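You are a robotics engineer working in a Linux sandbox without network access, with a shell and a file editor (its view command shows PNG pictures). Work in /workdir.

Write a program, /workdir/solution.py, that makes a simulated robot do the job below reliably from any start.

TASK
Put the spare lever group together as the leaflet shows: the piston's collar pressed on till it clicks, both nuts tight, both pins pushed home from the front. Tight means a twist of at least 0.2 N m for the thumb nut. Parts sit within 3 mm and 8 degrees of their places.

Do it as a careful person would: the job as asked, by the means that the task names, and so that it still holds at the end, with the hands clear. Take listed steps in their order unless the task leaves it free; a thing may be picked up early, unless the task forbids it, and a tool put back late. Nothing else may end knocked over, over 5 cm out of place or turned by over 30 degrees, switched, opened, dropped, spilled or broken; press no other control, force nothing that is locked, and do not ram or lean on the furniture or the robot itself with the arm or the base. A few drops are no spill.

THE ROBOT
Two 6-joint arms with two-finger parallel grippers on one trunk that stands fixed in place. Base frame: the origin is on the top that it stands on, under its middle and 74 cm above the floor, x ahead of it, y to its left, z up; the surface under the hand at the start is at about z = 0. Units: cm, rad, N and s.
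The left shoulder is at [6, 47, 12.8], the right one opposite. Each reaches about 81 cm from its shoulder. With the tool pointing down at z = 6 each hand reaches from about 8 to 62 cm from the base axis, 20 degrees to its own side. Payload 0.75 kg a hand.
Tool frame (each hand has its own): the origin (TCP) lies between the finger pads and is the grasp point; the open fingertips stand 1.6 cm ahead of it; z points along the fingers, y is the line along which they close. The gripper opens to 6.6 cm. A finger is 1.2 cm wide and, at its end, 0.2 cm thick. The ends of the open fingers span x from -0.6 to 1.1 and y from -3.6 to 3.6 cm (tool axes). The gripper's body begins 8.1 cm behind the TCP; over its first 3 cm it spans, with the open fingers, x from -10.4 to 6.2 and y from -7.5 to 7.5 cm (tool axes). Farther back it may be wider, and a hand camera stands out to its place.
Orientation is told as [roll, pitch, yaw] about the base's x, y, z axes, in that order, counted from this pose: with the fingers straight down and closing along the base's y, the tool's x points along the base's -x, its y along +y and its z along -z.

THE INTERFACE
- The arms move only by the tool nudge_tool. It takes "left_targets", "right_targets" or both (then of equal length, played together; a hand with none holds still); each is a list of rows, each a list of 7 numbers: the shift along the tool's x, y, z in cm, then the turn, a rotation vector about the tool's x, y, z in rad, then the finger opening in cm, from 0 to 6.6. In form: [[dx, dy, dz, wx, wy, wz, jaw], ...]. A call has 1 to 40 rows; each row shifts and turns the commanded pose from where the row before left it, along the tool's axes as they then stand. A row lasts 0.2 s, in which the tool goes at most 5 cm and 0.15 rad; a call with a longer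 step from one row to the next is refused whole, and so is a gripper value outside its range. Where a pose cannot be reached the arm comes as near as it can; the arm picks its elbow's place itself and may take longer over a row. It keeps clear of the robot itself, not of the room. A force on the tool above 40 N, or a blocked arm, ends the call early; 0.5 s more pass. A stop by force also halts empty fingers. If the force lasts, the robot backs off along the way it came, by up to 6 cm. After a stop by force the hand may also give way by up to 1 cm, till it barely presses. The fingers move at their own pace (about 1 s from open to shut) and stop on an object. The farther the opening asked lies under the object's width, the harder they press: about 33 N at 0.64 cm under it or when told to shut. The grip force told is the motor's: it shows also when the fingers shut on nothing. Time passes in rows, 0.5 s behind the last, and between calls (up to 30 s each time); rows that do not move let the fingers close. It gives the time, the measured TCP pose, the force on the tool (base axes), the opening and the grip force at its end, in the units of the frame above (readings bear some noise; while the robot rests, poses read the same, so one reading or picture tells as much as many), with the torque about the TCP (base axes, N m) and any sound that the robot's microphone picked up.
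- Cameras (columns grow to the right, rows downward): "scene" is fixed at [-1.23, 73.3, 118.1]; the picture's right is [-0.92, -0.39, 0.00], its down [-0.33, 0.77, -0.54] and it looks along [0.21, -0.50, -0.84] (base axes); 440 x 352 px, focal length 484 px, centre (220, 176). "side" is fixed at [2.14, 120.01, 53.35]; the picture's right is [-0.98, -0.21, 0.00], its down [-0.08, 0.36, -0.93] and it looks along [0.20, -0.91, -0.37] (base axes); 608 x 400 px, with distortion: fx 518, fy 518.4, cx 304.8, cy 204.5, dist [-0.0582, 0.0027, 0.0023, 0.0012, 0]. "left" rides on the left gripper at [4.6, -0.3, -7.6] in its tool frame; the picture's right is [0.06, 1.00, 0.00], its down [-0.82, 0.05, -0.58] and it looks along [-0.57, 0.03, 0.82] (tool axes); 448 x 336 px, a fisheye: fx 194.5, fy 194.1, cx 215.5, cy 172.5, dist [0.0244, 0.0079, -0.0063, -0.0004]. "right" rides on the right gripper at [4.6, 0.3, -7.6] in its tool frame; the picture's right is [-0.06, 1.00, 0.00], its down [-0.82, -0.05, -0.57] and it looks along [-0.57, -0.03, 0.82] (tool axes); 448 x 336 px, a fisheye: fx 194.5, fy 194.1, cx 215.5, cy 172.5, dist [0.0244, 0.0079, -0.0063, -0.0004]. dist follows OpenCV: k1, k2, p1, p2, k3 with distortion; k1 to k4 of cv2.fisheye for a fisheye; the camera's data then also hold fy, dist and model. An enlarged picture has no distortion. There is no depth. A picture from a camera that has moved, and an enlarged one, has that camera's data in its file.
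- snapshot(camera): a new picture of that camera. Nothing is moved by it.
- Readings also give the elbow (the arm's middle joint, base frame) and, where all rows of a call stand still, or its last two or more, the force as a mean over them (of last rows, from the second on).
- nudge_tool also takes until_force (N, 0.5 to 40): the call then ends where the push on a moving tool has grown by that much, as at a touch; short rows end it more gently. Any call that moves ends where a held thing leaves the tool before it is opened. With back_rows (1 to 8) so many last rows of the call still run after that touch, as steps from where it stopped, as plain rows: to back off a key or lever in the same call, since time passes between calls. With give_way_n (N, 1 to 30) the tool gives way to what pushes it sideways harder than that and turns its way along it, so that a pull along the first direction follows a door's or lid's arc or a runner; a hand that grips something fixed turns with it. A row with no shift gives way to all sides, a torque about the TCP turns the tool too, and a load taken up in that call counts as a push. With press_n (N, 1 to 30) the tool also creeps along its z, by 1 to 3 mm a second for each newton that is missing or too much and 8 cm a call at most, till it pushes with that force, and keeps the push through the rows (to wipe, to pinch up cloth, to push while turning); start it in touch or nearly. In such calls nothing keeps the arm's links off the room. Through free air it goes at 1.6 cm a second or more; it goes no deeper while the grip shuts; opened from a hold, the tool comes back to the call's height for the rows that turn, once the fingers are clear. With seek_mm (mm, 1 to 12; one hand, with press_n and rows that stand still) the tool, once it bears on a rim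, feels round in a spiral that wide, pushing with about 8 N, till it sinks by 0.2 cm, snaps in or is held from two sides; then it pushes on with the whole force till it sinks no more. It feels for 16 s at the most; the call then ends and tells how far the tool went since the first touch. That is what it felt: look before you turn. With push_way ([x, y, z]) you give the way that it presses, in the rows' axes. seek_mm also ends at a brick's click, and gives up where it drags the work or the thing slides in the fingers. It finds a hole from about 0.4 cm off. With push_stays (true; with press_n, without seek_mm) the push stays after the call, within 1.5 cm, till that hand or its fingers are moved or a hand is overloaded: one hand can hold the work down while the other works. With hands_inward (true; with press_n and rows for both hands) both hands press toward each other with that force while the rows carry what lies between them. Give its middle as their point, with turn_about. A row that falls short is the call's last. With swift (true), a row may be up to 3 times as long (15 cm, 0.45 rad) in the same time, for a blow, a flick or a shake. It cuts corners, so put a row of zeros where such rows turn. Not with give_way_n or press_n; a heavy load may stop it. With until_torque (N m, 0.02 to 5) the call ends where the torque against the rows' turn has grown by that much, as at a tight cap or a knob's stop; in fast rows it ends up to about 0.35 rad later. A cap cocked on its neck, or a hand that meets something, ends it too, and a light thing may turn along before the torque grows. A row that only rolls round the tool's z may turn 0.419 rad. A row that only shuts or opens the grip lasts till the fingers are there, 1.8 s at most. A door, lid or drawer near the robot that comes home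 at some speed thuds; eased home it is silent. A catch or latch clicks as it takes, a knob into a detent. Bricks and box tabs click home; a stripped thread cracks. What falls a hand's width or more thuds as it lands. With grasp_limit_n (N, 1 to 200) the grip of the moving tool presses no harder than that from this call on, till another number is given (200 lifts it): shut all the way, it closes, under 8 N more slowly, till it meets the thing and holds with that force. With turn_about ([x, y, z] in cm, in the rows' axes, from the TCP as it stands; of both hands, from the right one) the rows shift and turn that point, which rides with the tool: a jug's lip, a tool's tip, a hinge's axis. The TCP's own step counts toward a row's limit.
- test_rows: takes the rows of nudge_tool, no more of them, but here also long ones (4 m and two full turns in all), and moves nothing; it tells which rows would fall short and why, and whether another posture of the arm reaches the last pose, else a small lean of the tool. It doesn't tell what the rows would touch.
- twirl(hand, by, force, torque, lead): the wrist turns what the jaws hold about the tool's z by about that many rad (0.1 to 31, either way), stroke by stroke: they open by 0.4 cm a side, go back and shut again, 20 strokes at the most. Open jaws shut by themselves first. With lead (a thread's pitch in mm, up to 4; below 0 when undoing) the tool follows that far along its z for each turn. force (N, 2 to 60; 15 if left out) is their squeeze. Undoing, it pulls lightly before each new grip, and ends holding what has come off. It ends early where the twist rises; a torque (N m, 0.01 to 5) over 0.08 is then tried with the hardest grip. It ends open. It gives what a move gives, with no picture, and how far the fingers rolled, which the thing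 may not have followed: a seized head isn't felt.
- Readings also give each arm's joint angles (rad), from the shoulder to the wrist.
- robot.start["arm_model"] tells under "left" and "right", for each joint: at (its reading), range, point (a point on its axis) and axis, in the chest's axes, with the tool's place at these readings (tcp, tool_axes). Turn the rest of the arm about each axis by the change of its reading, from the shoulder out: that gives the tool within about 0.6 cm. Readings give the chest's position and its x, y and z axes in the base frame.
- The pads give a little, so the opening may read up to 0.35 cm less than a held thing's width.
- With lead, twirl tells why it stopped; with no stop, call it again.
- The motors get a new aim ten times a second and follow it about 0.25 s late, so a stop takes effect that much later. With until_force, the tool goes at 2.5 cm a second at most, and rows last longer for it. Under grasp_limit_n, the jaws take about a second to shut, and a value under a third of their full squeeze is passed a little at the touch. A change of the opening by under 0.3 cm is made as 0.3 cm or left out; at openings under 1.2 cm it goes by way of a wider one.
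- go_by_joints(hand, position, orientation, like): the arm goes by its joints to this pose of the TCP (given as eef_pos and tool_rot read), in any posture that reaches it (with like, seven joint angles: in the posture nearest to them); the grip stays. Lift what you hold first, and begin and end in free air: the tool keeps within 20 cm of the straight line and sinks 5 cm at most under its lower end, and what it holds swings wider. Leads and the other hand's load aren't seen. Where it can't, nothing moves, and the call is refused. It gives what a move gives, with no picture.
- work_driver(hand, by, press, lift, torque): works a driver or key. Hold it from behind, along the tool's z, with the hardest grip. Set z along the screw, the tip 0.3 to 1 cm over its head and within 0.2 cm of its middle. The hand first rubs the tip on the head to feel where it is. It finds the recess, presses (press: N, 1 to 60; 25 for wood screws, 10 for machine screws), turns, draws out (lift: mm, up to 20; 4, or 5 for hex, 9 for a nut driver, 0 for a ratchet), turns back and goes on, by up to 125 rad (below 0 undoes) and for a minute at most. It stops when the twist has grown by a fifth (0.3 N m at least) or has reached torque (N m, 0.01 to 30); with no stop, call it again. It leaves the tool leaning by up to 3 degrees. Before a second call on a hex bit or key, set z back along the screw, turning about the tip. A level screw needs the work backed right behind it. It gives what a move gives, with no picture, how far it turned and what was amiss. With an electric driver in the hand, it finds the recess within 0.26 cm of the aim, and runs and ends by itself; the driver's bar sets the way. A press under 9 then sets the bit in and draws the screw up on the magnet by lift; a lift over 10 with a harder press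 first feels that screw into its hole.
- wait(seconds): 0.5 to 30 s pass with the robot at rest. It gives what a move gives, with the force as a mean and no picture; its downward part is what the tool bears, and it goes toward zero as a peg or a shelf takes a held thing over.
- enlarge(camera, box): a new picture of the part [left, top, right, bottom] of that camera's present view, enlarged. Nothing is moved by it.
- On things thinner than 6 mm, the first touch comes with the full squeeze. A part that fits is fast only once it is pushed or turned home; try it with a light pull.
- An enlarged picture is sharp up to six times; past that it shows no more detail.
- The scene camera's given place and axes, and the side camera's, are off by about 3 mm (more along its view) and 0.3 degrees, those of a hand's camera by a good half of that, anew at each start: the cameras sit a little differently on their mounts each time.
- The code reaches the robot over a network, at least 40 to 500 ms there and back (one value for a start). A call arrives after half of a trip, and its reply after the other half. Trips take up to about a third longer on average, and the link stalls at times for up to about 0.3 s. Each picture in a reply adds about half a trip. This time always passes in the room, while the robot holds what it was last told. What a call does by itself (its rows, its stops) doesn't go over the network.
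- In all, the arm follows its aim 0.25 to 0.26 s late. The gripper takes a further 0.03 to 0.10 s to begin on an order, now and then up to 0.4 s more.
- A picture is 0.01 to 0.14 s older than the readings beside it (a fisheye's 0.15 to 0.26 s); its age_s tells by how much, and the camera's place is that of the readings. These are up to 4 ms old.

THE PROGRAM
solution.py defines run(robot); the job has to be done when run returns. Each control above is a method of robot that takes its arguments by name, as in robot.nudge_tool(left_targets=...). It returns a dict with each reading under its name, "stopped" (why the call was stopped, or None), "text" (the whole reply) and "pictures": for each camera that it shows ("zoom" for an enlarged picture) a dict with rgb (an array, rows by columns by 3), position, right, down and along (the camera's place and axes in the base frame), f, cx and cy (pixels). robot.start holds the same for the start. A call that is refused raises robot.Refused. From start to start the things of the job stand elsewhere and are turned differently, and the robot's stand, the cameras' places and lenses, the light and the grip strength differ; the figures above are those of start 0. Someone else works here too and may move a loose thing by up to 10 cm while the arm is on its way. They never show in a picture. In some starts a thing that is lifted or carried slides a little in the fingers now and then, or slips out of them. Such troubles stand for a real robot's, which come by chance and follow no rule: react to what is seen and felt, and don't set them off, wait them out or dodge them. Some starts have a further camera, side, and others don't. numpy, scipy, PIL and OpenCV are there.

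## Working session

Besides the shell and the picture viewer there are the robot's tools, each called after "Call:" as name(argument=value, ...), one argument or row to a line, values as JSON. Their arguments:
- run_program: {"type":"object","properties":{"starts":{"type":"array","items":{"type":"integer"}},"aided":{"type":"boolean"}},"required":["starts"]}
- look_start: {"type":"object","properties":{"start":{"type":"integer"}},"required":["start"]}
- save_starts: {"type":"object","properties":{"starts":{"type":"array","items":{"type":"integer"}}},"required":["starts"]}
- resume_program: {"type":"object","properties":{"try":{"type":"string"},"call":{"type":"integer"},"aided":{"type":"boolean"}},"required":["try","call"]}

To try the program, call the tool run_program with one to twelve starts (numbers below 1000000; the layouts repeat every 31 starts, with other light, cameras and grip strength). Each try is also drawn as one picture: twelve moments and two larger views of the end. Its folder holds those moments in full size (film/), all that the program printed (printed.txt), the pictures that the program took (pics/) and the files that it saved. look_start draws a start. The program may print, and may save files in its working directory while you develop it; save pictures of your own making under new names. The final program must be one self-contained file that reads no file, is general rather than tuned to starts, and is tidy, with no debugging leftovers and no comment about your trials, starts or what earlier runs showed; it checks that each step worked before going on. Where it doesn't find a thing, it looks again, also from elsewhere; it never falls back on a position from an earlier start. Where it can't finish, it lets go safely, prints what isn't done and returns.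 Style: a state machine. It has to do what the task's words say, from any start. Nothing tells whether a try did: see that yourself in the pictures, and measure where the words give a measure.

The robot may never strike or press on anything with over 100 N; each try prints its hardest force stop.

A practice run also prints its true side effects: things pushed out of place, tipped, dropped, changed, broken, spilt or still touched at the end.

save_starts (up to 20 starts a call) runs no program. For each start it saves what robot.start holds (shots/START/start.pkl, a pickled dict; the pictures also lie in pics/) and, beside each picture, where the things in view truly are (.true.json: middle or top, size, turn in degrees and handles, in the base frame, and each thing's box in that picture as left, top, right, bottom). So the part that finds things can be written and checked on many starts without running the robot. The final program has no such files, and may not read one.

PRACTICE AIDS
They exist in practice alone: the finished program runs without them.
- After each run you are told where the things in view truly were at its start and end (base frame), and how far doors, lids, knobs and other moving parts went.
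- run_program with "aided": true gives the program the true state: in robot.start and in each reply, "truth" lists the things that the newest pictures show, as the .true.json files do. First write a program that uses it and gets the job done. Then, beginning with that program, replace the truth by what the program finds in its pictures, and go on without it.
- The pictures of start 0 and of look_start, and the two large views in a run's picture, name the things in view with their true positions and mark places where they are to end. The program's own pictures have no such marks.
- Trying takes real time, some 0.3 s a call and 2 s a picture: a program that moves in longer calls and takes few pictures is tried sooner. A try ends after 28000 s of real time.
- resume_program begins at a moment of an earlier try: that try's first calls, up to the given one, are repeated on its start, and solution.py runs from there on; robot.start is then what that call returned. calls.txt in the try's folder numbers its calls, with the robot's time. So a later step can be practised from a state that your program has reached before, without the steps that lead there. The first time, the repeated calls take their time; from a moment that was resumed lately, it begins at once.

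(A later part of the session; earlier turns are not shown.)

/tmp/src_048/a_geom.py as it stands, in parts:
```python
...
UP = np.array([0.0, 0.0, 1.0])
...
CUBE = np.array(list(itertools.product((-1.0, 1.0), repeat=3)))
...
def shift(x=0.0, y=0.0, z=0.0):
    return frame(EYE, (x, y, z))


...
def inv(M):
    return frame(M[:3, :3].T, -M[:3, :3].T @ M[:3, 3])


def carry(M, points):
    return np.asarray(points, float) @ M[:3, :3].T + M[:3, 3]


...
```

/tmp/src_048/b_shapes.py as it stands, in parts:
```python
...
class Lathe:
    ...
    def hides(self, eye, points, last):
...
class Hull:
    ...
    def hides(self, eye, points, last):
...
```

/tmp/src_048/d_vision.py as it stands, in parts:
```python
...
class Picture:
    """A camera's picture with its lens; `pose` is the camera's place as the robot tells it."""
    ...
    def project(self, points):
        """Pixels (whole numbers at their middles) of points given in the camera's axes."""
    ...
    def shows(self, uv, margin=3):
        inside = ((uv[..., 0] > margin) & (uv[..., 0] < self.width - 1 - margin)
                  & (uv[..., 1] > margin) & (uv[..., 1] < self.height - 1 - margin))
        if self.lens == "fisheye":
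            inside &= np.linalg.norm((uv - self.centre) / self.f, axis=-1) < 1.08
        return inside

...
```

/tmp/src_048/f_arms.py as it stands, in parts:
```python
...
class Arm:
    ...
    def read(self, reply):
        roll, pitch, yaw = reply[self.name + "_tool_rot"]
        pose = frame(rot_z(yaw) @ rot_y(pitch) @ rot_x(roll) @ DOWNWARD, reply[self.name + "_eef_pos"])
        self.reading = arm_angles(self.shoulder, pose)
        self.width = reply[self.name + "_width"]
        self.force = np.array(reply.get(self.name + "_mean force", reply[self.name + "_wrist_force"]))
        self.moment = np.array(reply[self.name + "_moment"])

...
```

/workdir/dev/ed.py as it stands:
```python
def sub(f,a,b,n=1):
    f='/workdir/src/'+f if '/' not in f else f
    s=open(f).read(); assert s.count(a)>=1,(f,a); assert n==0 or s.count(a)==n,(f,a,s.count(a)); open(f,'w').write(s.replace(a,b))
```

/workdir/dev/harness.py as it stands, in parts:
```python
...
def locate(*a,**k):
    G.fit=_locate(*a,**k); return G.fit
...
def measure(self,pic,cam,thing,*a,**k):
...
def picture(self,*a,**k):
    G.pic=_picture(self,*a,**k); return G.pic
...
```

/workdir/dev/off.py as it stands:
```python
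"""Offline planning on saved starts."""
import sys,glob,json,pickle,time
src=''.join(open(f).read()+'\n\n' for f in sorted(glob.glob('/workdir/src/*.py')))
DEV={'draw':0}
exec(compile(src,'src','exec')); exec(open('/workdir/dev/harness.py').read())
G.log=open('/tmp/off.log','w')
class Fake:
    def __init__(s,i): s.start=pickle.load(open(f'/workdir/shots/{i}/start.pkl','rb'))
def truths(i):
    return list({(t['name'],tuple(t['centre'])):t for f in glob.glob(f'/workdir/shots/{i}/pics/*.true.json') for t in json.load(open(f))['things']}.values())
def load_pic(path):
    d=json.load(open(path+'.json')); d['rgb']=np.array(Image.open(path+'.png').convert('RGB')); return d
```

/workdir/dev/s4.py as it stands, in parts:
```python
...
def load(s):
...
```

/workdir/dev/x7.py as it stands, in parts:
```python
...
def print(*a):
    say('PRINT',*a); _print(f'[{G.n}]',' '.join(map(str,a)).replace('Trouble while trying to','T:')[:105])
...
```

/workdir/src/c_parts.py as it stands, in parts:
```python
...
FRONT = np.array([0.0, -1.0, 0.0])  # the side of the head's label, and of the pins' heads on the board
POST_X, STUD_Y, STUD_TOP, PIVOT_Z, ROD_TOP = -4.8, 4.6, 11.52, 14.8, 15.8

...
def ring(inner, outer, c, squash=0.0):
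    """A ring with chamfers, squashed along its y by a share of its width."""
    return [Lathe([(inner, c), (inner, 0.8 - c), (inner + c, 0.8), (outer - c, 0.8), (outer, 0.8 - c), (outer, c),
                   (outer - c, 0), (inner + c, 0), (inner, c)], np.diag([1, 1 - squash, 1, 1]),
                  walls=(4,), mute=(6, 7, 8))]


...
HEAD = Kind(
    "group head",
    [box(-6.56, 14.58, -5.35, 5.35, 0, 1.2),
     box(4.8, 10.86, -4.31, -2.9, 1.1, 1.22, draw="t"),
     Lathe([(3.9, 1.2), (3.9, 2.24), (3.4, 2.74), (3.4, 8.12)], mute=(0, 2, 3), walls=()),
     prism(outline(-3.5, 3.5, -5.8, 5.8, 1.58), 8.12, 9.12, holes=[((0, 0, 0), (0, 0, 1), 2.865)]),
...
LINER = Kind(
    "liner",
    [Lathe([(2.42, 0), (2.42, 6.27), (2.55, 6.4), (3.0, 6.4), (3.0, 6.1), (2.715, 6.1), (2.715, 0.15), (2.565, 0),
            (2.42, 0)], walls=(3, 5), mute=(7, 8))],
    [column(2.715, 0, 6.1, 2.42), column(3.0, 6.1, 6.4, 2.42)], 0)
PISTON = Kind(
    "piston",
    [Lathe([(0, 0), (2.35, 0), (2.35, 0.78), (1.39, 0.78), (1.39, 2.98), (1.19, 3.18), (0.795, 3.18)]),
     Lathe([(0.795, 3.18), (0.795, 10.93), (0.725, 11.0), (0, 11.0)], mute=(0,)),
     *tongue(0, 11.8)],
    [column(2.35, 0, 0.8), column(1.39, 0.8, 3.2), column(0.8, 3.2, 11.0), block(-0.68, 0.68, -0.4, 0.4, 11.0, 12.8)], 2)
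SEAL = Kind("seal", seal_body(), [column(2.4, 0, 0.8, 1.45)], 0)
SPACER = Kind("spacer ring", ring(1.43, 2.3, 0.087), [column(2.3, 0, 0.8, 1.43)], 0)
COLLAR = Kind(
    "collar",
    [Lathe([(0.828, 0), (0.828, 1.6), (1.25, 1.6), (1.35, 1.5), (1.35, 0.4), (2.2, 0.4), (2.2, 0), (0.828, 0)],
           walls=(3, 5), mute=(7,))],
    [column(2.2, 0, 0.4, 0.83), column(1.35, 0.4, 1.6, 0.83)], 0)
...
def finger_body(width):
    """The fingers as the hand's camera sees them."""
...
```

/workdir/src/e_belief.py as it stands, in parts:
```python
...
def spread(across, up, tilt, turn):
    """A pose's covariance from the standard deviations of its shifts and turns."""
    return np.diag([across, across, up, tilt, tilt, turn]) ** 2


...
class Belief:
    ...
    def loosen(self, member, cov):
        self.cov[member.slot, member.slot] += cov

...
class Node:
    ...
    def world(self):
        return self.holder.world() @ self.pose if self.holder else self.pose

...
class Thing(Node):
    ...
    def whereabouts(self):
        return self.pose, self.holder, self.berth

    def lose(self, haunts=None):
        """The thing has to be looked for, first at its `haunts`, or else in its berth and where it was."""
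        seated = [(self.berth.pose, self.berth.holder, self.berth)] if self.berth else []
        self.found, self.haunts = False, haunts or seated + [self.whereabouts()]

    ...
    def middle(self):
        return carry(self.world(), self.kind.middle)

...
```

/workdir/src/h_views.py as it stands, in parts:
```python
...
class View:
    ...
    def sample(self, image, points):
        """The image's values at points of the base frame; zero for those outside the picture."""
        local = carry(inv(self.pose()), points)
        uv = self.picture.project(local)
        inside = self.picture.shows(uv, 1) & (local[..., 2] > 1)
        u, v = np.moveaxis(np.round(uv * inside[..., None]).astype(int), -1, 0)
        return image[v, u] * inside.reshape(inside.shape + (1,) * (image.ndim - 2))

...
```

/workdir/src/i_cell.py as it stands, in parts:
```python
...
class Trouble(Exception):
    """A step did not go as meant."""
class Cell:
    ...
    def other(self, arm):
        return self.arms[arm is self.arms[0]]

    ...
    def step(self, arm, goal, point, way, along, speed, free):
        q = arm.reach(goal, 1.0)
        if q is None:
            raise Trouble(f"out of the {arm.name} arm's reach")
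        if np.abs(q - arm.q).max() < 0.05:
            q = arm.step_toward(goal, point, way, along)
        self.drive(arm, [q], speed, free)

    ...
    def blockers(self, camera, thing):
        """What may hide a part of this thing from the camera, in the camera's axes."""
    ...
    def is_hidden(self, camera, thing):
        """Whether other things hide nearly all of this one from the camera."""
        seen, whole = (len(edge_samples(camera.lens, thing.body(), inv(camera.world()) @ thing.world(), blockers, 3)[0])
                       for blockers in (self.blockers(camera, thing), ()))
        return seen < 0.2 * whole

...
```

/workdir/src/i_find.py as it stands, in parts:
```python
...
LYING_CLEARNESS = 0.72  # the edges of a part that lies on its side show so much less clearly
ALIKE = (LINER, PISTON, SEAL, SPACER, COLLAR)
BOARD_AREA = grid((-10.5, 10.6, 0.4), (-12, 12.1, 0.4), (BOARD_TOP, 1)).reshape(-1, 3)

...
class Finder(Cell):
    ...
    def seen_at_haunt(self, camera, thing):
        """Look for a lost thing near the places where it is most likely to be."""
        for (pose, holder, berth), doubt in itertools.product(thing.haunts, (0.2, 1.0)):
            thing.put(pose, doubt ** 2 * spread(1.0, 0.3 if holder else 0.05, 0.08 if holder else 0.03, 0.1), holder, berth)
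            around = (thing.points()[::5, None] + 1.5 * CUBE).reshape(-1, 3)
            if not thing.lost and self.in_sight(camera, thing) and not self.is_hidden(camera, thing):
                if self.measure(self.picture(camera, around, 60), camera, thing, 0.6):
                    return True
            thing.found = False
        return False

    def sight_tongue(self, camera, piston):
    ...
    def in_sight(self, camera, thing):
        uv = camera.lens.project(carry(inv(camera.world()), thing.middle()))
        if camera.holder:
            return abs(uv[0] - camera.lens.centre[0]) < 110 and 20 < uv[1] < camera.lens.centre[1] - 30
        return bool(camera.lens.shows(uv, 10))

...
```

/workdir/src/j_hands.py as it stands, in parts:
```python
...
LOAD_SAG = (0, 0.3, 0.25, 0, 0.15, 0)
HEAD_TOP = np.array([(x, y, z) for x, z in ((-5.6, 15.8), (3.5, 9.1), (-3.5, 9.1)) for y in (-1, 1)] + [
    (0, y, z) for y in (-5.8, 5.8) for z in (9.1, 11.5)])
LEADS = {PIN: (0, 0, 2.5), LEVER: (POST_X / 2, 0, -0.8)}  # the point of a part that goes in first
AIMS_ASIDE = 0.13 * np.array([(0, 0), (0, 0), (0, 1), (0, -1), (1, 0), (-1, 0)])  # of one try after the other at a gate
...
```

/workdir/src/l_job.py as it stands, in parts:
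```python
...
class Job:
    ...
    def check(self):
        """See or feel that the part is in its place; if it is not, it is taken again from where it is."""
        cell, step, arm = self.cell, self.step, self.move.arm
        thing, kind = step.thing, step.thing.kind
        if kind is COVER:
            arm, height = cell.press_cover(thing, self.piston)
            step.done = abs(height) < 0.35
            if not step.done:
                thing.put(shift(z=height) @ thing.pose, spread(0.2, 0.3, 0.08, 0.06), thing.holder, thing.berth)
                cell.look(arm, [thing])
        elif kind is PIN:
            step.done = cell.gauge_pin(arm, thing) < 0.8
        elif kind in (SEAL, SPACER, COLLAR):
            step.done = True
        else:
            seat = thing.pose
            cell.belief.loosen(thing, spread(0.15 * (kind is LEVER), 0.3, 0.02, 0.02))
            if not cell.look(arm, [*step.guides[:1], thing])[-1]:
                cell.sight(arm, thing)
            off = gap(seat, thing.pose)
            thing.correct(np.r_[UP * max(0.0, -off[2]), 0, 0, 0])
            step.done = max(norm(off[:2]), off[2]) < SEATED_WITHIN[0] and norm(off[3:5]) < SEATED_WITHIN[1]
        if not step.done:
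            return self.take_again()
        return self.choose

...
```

```bash
cd /workdir; sed -n 36,61p src/b_shapes.py; sed -n 136,152p src/b_shapes.py; cat > /tmp/t.py <<'E'
exec(open('/workdir/dev/off.py').read())
def pic_of(rgb,f,c,lens,dist):
    return Picture(dict(rgb=rgb,f=f[0],fy=f[1],cx=c[0],cy=c[1],model=lens,dist=dist,right=(1,0,0),down=(0,1,0),along=(0,0,1),position=(0,0,0)))
seq=[(SEAL,3.8),(SPACER,4.6),(SEAL,5.4),(COLLAR,6.2)]
for P in sorted(glob.glob('runs/054_start*')):
    fs=sorted(glob.glob(P+'/ring_*.pkl'),key=lambda f:int(f.split('_')[-1][:-4]))
    out=[]
    for i,f in enumerate(fs):
        rgb,fo,c,lens,dist,H,name,pose,tool,w=pickle.load(open(f,'rb')); pic=pic_of(rgb,fo,c,lens,dist)
        bl=[(H,HEAD.body),(H@shift(z=3.2),LINER.body),(H@shift(z=3),PISTON.body),(tool,finger_body(w))]
        H=locate(pic,HEAD.body,H,spread(.1,.1,.005,.005),bl[1:]).pose
        bl=[(H,HEAD.body),(H@shift(z=3.2),LINER.body),(H@shift(z=3),PISTON.body),(tool,finger_body(w))]
        eye=inv(H)[:3,3]
        def shade(r,zz):
            pts=np.array([(r*math.cos(a),r*math.sin(a),zz) for a in np.arange(0,6.28,0.1)])
            hid=np.zeros(len(pts),bool)
            for M,b in bl:
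                T=inv(M)@H
                for s in b: hid|=s.hides(carry(T,eye),carry(T,pts),0.98)
            uv=pic.project(carry(H,pts[~hid])); uv=uv[pic.shows(uv)].round().astype(int)
            return rgb[uv[:,1],uv[:,0],0].astype(float)
        lip=np.median(shade(2.78,9.62))
        def darks(j):
            if j>3: return []
            kind,z=seq[j]; top=z+(0.4 if kind is COLLAR else 0.8)
            return [(shade(1.9,top+h)<0.28*lip).mean() for h in (0,.6,1.2,1.8)]
        def match(j):
            d=np.array(darks(j))
            return (d if seq[j][0] is SEAL else 1-d).max() if len(d) else 0
        out.append(f'{match(i):.2f}/{match(i+1):.2f}')
    print(P[-2:],'  '.join(out))
E
python3 /tmp/t.py
```

```text
        return carry(self.at, np.vstack(points)), np.vstack(tangents) @ self.at[:3, :3].T

    def hides(self, eye, points, last):
        e = carry(self.back, eye)
        d = carry(self.back, points) - e
        dd, ed, ee = d[:, 0] ** 2 + d[:, 1] ** 2, d[:, :2] @ e[:2], e[:2] @ e[:2]
        hidden = np.zeros(len(d), bool)
        if not (ee - ed ** 2 / (dd + 1e-12) < self.profile[:, 0].max() ** 2).any():
            return hidden
        for (r0, z0), (r1, z1) in zip(self.profile, self.profile[1:]):
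            if abs(z1 - z0) < 1e-6:
                t = (z0 - e[2]) / (d[:, 2] + 1e-12)
                r = np.sqrt(np.abs(ee + 2 * ed * t + dd * t * t))
                hidden |= (t > 0) & (t < last) & (r > min(r0, r1)) & (r < max(r0, r1))
                continue
            k = (r1 - r0) / (z1 - z0)
            m, n = r0 + k * (e[2] - z0), k * d[:, 2]
            a, b, c = dd - n * n + 1e-12, ed - m * n, ee - m * m
            disc = b * b - a * c
            root = np.sqrt(np.maximum(disc, 0))
            for t in ((-b - root) / a, (-b + root) / a):
                z = e[2] + t * d[:, 2]
                hidden |= (disc > 1e-7 * np.abs(b * b)) & (t > 0) & (t < last) & (z > min(z0, z1)) & (z < max(z0, z1))
        return hidden


def visible_edges(body, eye, step, blockers=()):
    """Points and tangents on the edges of a body (a list of shapes) that an eye sees.

    `blockers` are (pose, body) of other things, in this body's frame.
    """
    parts = [shape.edges(eye, step) for shape in body]
    points, tangents = np.vstack([p for p, _ in parts]), np.vstack([d for _, d in parts])
    for pose, shapes, play in [(np.eye(4), body, 0.04)] + [(*blocker, 0.3) for blocker in blockers]:
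        back = inv(pose)
        for shape in shapes:
            if len(points):
                last = 1 - play / np.linalg.norm(points - eye, axis=1)
                keep = ~shape.hides(carry(back, eye), carry(back, points), last)
                points, tangents = points[keep], tangents[keep]
    return points, tangents


62 0.98/0.03  1.00/0.10  0.98/0.02  1.00/0.00
65 0.97/0.07  1.00/0.23  0.96/0.06  0.96/0.00
66 0.98/0.06
70 0.94/0.15  1.00/0.00  0.98/0.12  1.00/0.00
74 0.97/0.18  1.00/0.04  1.00/0.12  1.00/0.00
79 1.00/0.02  1.00/0.24  1.00/0.04  1.00/0.00
82 
86 1.00/0.00  1.00/0.00  0.97/0.12  1.00/0.00
88 0.98/0.02  1.00/0.00  0.98/0.02  1.00/0.00
89 1.00/0.07  1.00/0.25  1.00/0.06  1.00/0.00
```

```bash
cd /workdir; cat > /tmp/e.py <<'E'
exec(open('dev/ed.py').read())
sub('j_hands.py','''HEAD_TOP = np.array([(x, y, z) for x, z in ((-5.6, 15.8), (3.5, 9.1), (-3.5, 9.1)) for y in (-1, 1)] + [
    (0, y, z) for y in (-5.8, 5.8) for z in (9.1, 11.5)])
''','')
sub('i_find.py','''ALIKE = (LINER, PISTON, SEAL, SPACER, COLLAR)
''','''STACKED = (SEAL, SPACER, COLLAR)
ALIKE = (LINER, PISTON, *STACKED)
HEAD_TOP = np.array([(x, y, z) for x, z in ((-5.6, 15.8), (3.5, 9.1), (-3.5, 9.1)) for y in (-1, 1)] + [
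    (0, y, z) for y in (-5.8, 5.8) for z in (9.1, 11.5)])
CIRCLE = np.array([(math.cos(a), math.sin(a), 0.0) for a in np.arange(0, 2 * math.pi, 0.1)])
''')
sub('i_find.py','''            around = (thing.points()[::5, None] + 1.5 * CUBE).reshape(-1, 3)
            if not thing.lost and self.in_sight(camera, thing) and not self.is_hidden(camera, thing):
                if self.measure(self.picture(camera, around, 60), camera, thing, 0.6):
                    return True
            thing.found = False
        return False
''','''            sees = self.sees_stacked if berth and thing.kind in STACKED else self.sees_near
            if not thing.lost and sees(camera, thing):
                return True
            thing.found = False
        return False

    def sees_near(self, camera, thing):
        around = (thing.points()[::5, None] + 1.5 * CUBE).reshape(-1, 3)
        return (self.in_sight(camera, thing) and not self.is_hidden(camera, thing)
                and self.measure(self.picture(camera, around, 60), camera, thing, 0.6))

    def sees_stacked(self, camera, ring):
        """Whether a ring tops the stack in the liner, in which dark and bright rings take turns.

        The stack may hang on the piston's boss until the collar is pressed.
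        """
        head = ring.holder
        if not camera.lens.shows(camera.lens.project(carry(inv(camera.world()), ring.middle())), 10):
            return False
        view = self.view(camera, carry(head.world(), HEAD_TOP))
        self.belief.loosen(head, spread(0.1, 0, 0, 0.008))
        if not self.measure(view.picture, camera, head):
            return False

        def shades(radius, z):
            points = carry(head.world(), CIRCLE * radius + UP * z)
            seen = view.sample(view.open, points)
            for pose, body in self.blockers(camera, ring):
                for shape in body:
                    seen &= ~shape.hides(inv(pose)[:3, 3], carry(inv(camera.world() @ pose), points), 0.98)
            return view.sample(view.picture.rgb[..., 0], points[seen])

        lip, face = shades(2.78, LIP_Z), ring.pose[2, 3] + (0.4 if ring.kind is COLLAR else 0.8)
        tops = [shades(1.9, face + hang) for hang in (0.0, 0.6, 1.2, 1.8)]
        return len(lip) > 20 and any(len(top) > 12 and np.mean((top < 0.28 * np.median(lip)) == (ring.kind is SEAL)) > 0.7
                                     for top in tops)
''')
sub('c_parts.py','POST_X, STUD_Y, STUD_TOP, PIVOT_Z, ROD_TOP = -4.8, 4.6, 11.52, 14.8, 15.8','POST_X, STUD_Y, LIP_Z, STUD_TOP, PIVOT_Z, ROD_TOP = -4.8, 4.6, 9.62, 11.52, 14.8, 15.8')
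sub('l_job.py','''        elif kind in (SEAL, SPACER, COLLAR):
            step.done = True
''','''        elif kind in STACKED:
            cameras = [arm.camera, cell.other(arm).camera, *cell.fixed_cameras]
            step.done = any(cell.sees_stacked(camera, thing) for camera in cameras)
            if not step.done:
                thing.lose([thing.whereabouts(), thing.taken_from])
                raise Trouble(f"the {kind.name} is not seen in the liner")
''')
E
python3 /tmp/e.py; sed -n 60,140p dev/harness.py; cat dev/build.py; cat dev/smoke.py | head -40
```

```text
    if isinstance(a,(int,str,bool)): return str(a)
    return '_'
def traced(cls,*names):
    for name in names:
        if not hasattr(cls,name): continue
        def make(f,name):
            @functools.wraps(f)
            def g(self,*a,**k):
                say(name+'('+','.join(map(short,a))+')'); G.depth+=1
                try: r=f(self,*a,**k)
                finally: G.depth-=1
                if isinstance(r,(float,bool,str)): say(' ->',short(r))
                return r
            return g
        setattr(cls,name,make(getattr(cls,name),name))
_locate=locate
def locate(*a,**k):
    G.fit=_locate(*a,**k); return G.fit
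_measure=Cell.measure
def measure(self,pic,cam,thing,*a,**k):
    t0=time.process_time(); before=thing.world(); rel=self.belief.expect(cam,thing,thing.kind.radius); bl=self.blockers(cam,thing); G.fit=None
    fit=_measure(self,pic,cam,thing,*a,**k); f=fit or G.fit; sd=np.sqrt(np.diag(rel[1]))
    if f:
        off=gap(rel[0],f.pose)
        say('  see',thing.kind.name,'OK' if fit else 'REJECTED',f'score {f.score:.2f} n {f.count} chi {off@np.linalg.solve(rel[1],off):.1f} off',off[:3],np.degrees(off[3:]).round(1),f'sd {sd[:3].max():.2f}',versus(thing),f'cpu {time.process_time()-t0:.1f}')
    else: say('  see',thing.kind.name,'NONE')
    if DEV.get('draw',1):
        pic.over=draw(pic,thing.body(),f.pose if f else rel[0],bl,getattr(pic,'over',None),(0,255,255) if fit else (255,255,0))
        Image.fromarray(pic.over).save(f'v{G.n:04d}.jpg',quality=88)
    return fit
Cell.measure=measure
_settle=Cell.settle
def settle(self,arm,goal,point=PINCH,way=-UP,*a,**k):
    r=_settle(self,arm,goal,point,way,*a,**k); m=self.miss(arm,goal,point,way)
    say(f'  settled across {m[0]:.2f} along {m[1]:.2f} turn {math.degrees(m[2]):.1f} band',arm.friction); return r
Cell.settle=settle
traced(Cell,'travel','ease')
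traced(Hands,'take','bring','let_go','park','withdraw')
def checkpoint(obj,name):
    import types; m=sys.modules.setdefault(__name__,types.ModuleType(__name__)); m.__dict__.update(globals())
    pickle.dump((G.n,obj),open(f'ck_{name}.pkl','wb')); say('CHECKPOINT',name,G.n)
Kind.__reduce__=lambda k:(kind_named,(k.name,))
def kind_named(name): return next(k for k in NAMES.values() if k.name==name)
class Loader(pickle.Unpickler):
    def find_class(s,m,n): return globals()[n] if n in globals() and not m.startswith(('numpy','builtins')) else super().find_class(m,n)
def restore(path,tap):
    G.n,obj=Loader(open(path,'rb')).load(); return obj
def addat(cell,k,pose,cov,holder=None):
    t=cell.add(k); t.put(pose,cov,holder); return t
def aided_things(cell,truths):
    out={}
    for t in truths:
        k=NAMES.get(t['name'])
        if k and not any(norm(carry(x.world(),CENTRE[k])-t['centre'])<1 for x in out.get(k,[])):
            cov=spread(0.15,0.02,0.003,0.02 if k.symmetry else 0.001) if k is not PIN else spread(.1,.1,.02,.02)
            out.setdefault(k,[]).append(addat(cell,k,true_pose(t),cov))
    if BOARD not in out: out[BOARD]=[addat(cell,BOARD,out[COVER][0].pose@inv(ON_BOARD[0][1]),spread(.2,.02,.003,.02))]
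    return out
class BoxClutter:
    def __init__(s,truths):
        S=[]
        for t in truths:
            if t['name'] in NAMES: continue
            M=flat(*t['centre'],math.radians(t['yaw'])); x,y,z=np.array(t['size'])/2
            if 'leaflet' in t['name']: S.append(block(-x,x,-y+2,y,-z,z,at=M))
            else: S.append(block(-x,x,-y,y,-z,z,at=M))
        s.room=Room(S,table=False)
    def distance(s,p): return s.room.distance(p,10.)

_mf=Cell.measure_fingers
def measure_fingers(self,arm):
    G.fit=None; _mf(self,arm); f=G.fit
    say('  fingers',arm.name,f and f'score {f.score:.2f}','mount',arm.camera.pose[:3,3],'sd',np.sqrt(np.diag(self.belief.cov)[arm.camera.slot])[:3])
    if f and DEV.get('draw',1): Image.fromarray(draw(G.pic,finger_body(arm.width),f.pose,[])).save(f'v{G.n:04d}.jpg',quality=88)
Cell.measure_fingers=measure_fingers
_picture=Cell.picture
def picture(self,*a,**k):
    G.pic=_picture(self,*a,**k); return G.pic
Cell.picture=picture
def finish():
    pickle.dump(G.calls,open('calls.pkl','wb'))
"""python3 dev/build.py [experiment.py] [KEY=value ...]: builds solution.py; with no arguments the clean one."""
import sys,glob
src=''.join(open(f).read().rstrip('\n')+'\n\n\n' for f in sorted(glob.glob('/workdir/src/*.py'))).rstrip('\n')+'\n'
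args=sys.argv[1:]
if args:
    opts={a.split('=')[0]:eval(a.split('=',1)[1]) for a in args if '=' in a}
    src+='\nDEV = '+repr(opts)+'\n'+open('/workdir/dev/harness.py').read()
    for a in args:
        if a.endswith('.py'): src+='\n'+open('/workdir/dev/'+a).read()
open('/workdir/solution.py','w').write(src)
compile(src,'solution.py','exec'); print(len(src.splitlines()),'lines')
"""Runs solution.py against a robot that refuses its first call: catches errors in the wiring."""
import runpy,pickle,os
os.makedirs('/tmp/smoke',exist_ok=True); os.chdir('/tmp/smoke')
class R:
    start=pickle.load(open('/workdir/shots/0/start.pkl','rb'))
    class Refused(Exception): pass
    def nudge_tool(s,**k): raise KeyError('first call reached')
try: runpy.run_path('/workdir/solution.py')['run'](R())
except KeyError as e: print(e)
```

```bash
cd /workdir; grep -n "traced(" dev/x7.py dev/harness.py | cut -c1-250; head -c 600 dev/x7.py | head -3; wc -l dev/x7.py
```

```text
dev/x7.py:4:def state_traced(name):
dev/x7.py:23:for n in ('survey','draw_closer','choose','search','fetch','make_room','fit','check','fasten','recover','give_up','finish'): state_traced(n)
dev/harness.py:62:def traced(cls,*names):
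dev/harness.py:96:traced(Cell,'travel','ease')
dev/harness.py:97:traced(Hands,'take','bring','let_go','park','withdraw')
dev/harness.py:149:traced(Finder,'spot','go_to_station','search','search_with')
dev/harness.py:151:traced(Hands,'sight','find_load','draw_out','retreat','check_load','approach')
dev/harness.py:152:traced(Fitter,'stand_over','push_down','push_pin','press_collar','press_cover','square_piston','start_nut','grasp_nut','run_down','tighten')
dev/harness.py:153:traced(Finder,'seen_at_haunt','sight_tongue','check_table')
dev/harness.py:154:traced(Cell,'shove')
_print=print
def print(*a):
    say('PRINT',*a); _print(f'[{G.n}]',' '.join(map(str,a)).replace('Trouble while trying to','T:')[:105])
36 dev/x7.py
```

```bash
cd /workdir; sed -i "s/traced(Finder,'seen_at_haunt','sight_tongue','check_table')/traced(Finder,'seen_at_haunt','sight_tongue','check_table','sees_stacked')/; s/if isinstance(r,(float,bool,str)): say/if isinstance(r,(float,bool,str,np.bool_)): say/" dev/harness.py; python3 dev/build.py x7.py tries=5 && python3 dev/smoke.py
```

```text
2924 lines
6, in play
    stopped = self.attempt(arm, rows, **options)
  File "/workdir/solution.py", line 1626, in attempt
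    reply = self.note(self.robot.nudge_tool(**{arm.name + "_targets": targets}, **options))
                      ~~~~~~~~~~~~~~~~~~~~~^^^^^^^^^^^^^^^^^^^^^^^^^^^^^^^^^^^^^^^^^^^^^^^
  File "/workdir/solution.py", line 2768, in call
    r=f(**k); G.n+=1; G.t=r.get('t',G.t)
  File "/workdir/dev/smoke.py", line 7, in nudge_tool
    def nudge_tool(s,**k): raise KeyError('first call reached')
                           ^^^^^^^^^^^^^^^^^^^^^^^^^^^^^^^^^^^^
KeyError: 'first call reached'

calls 0 t 0 real 0 cpu 1
```

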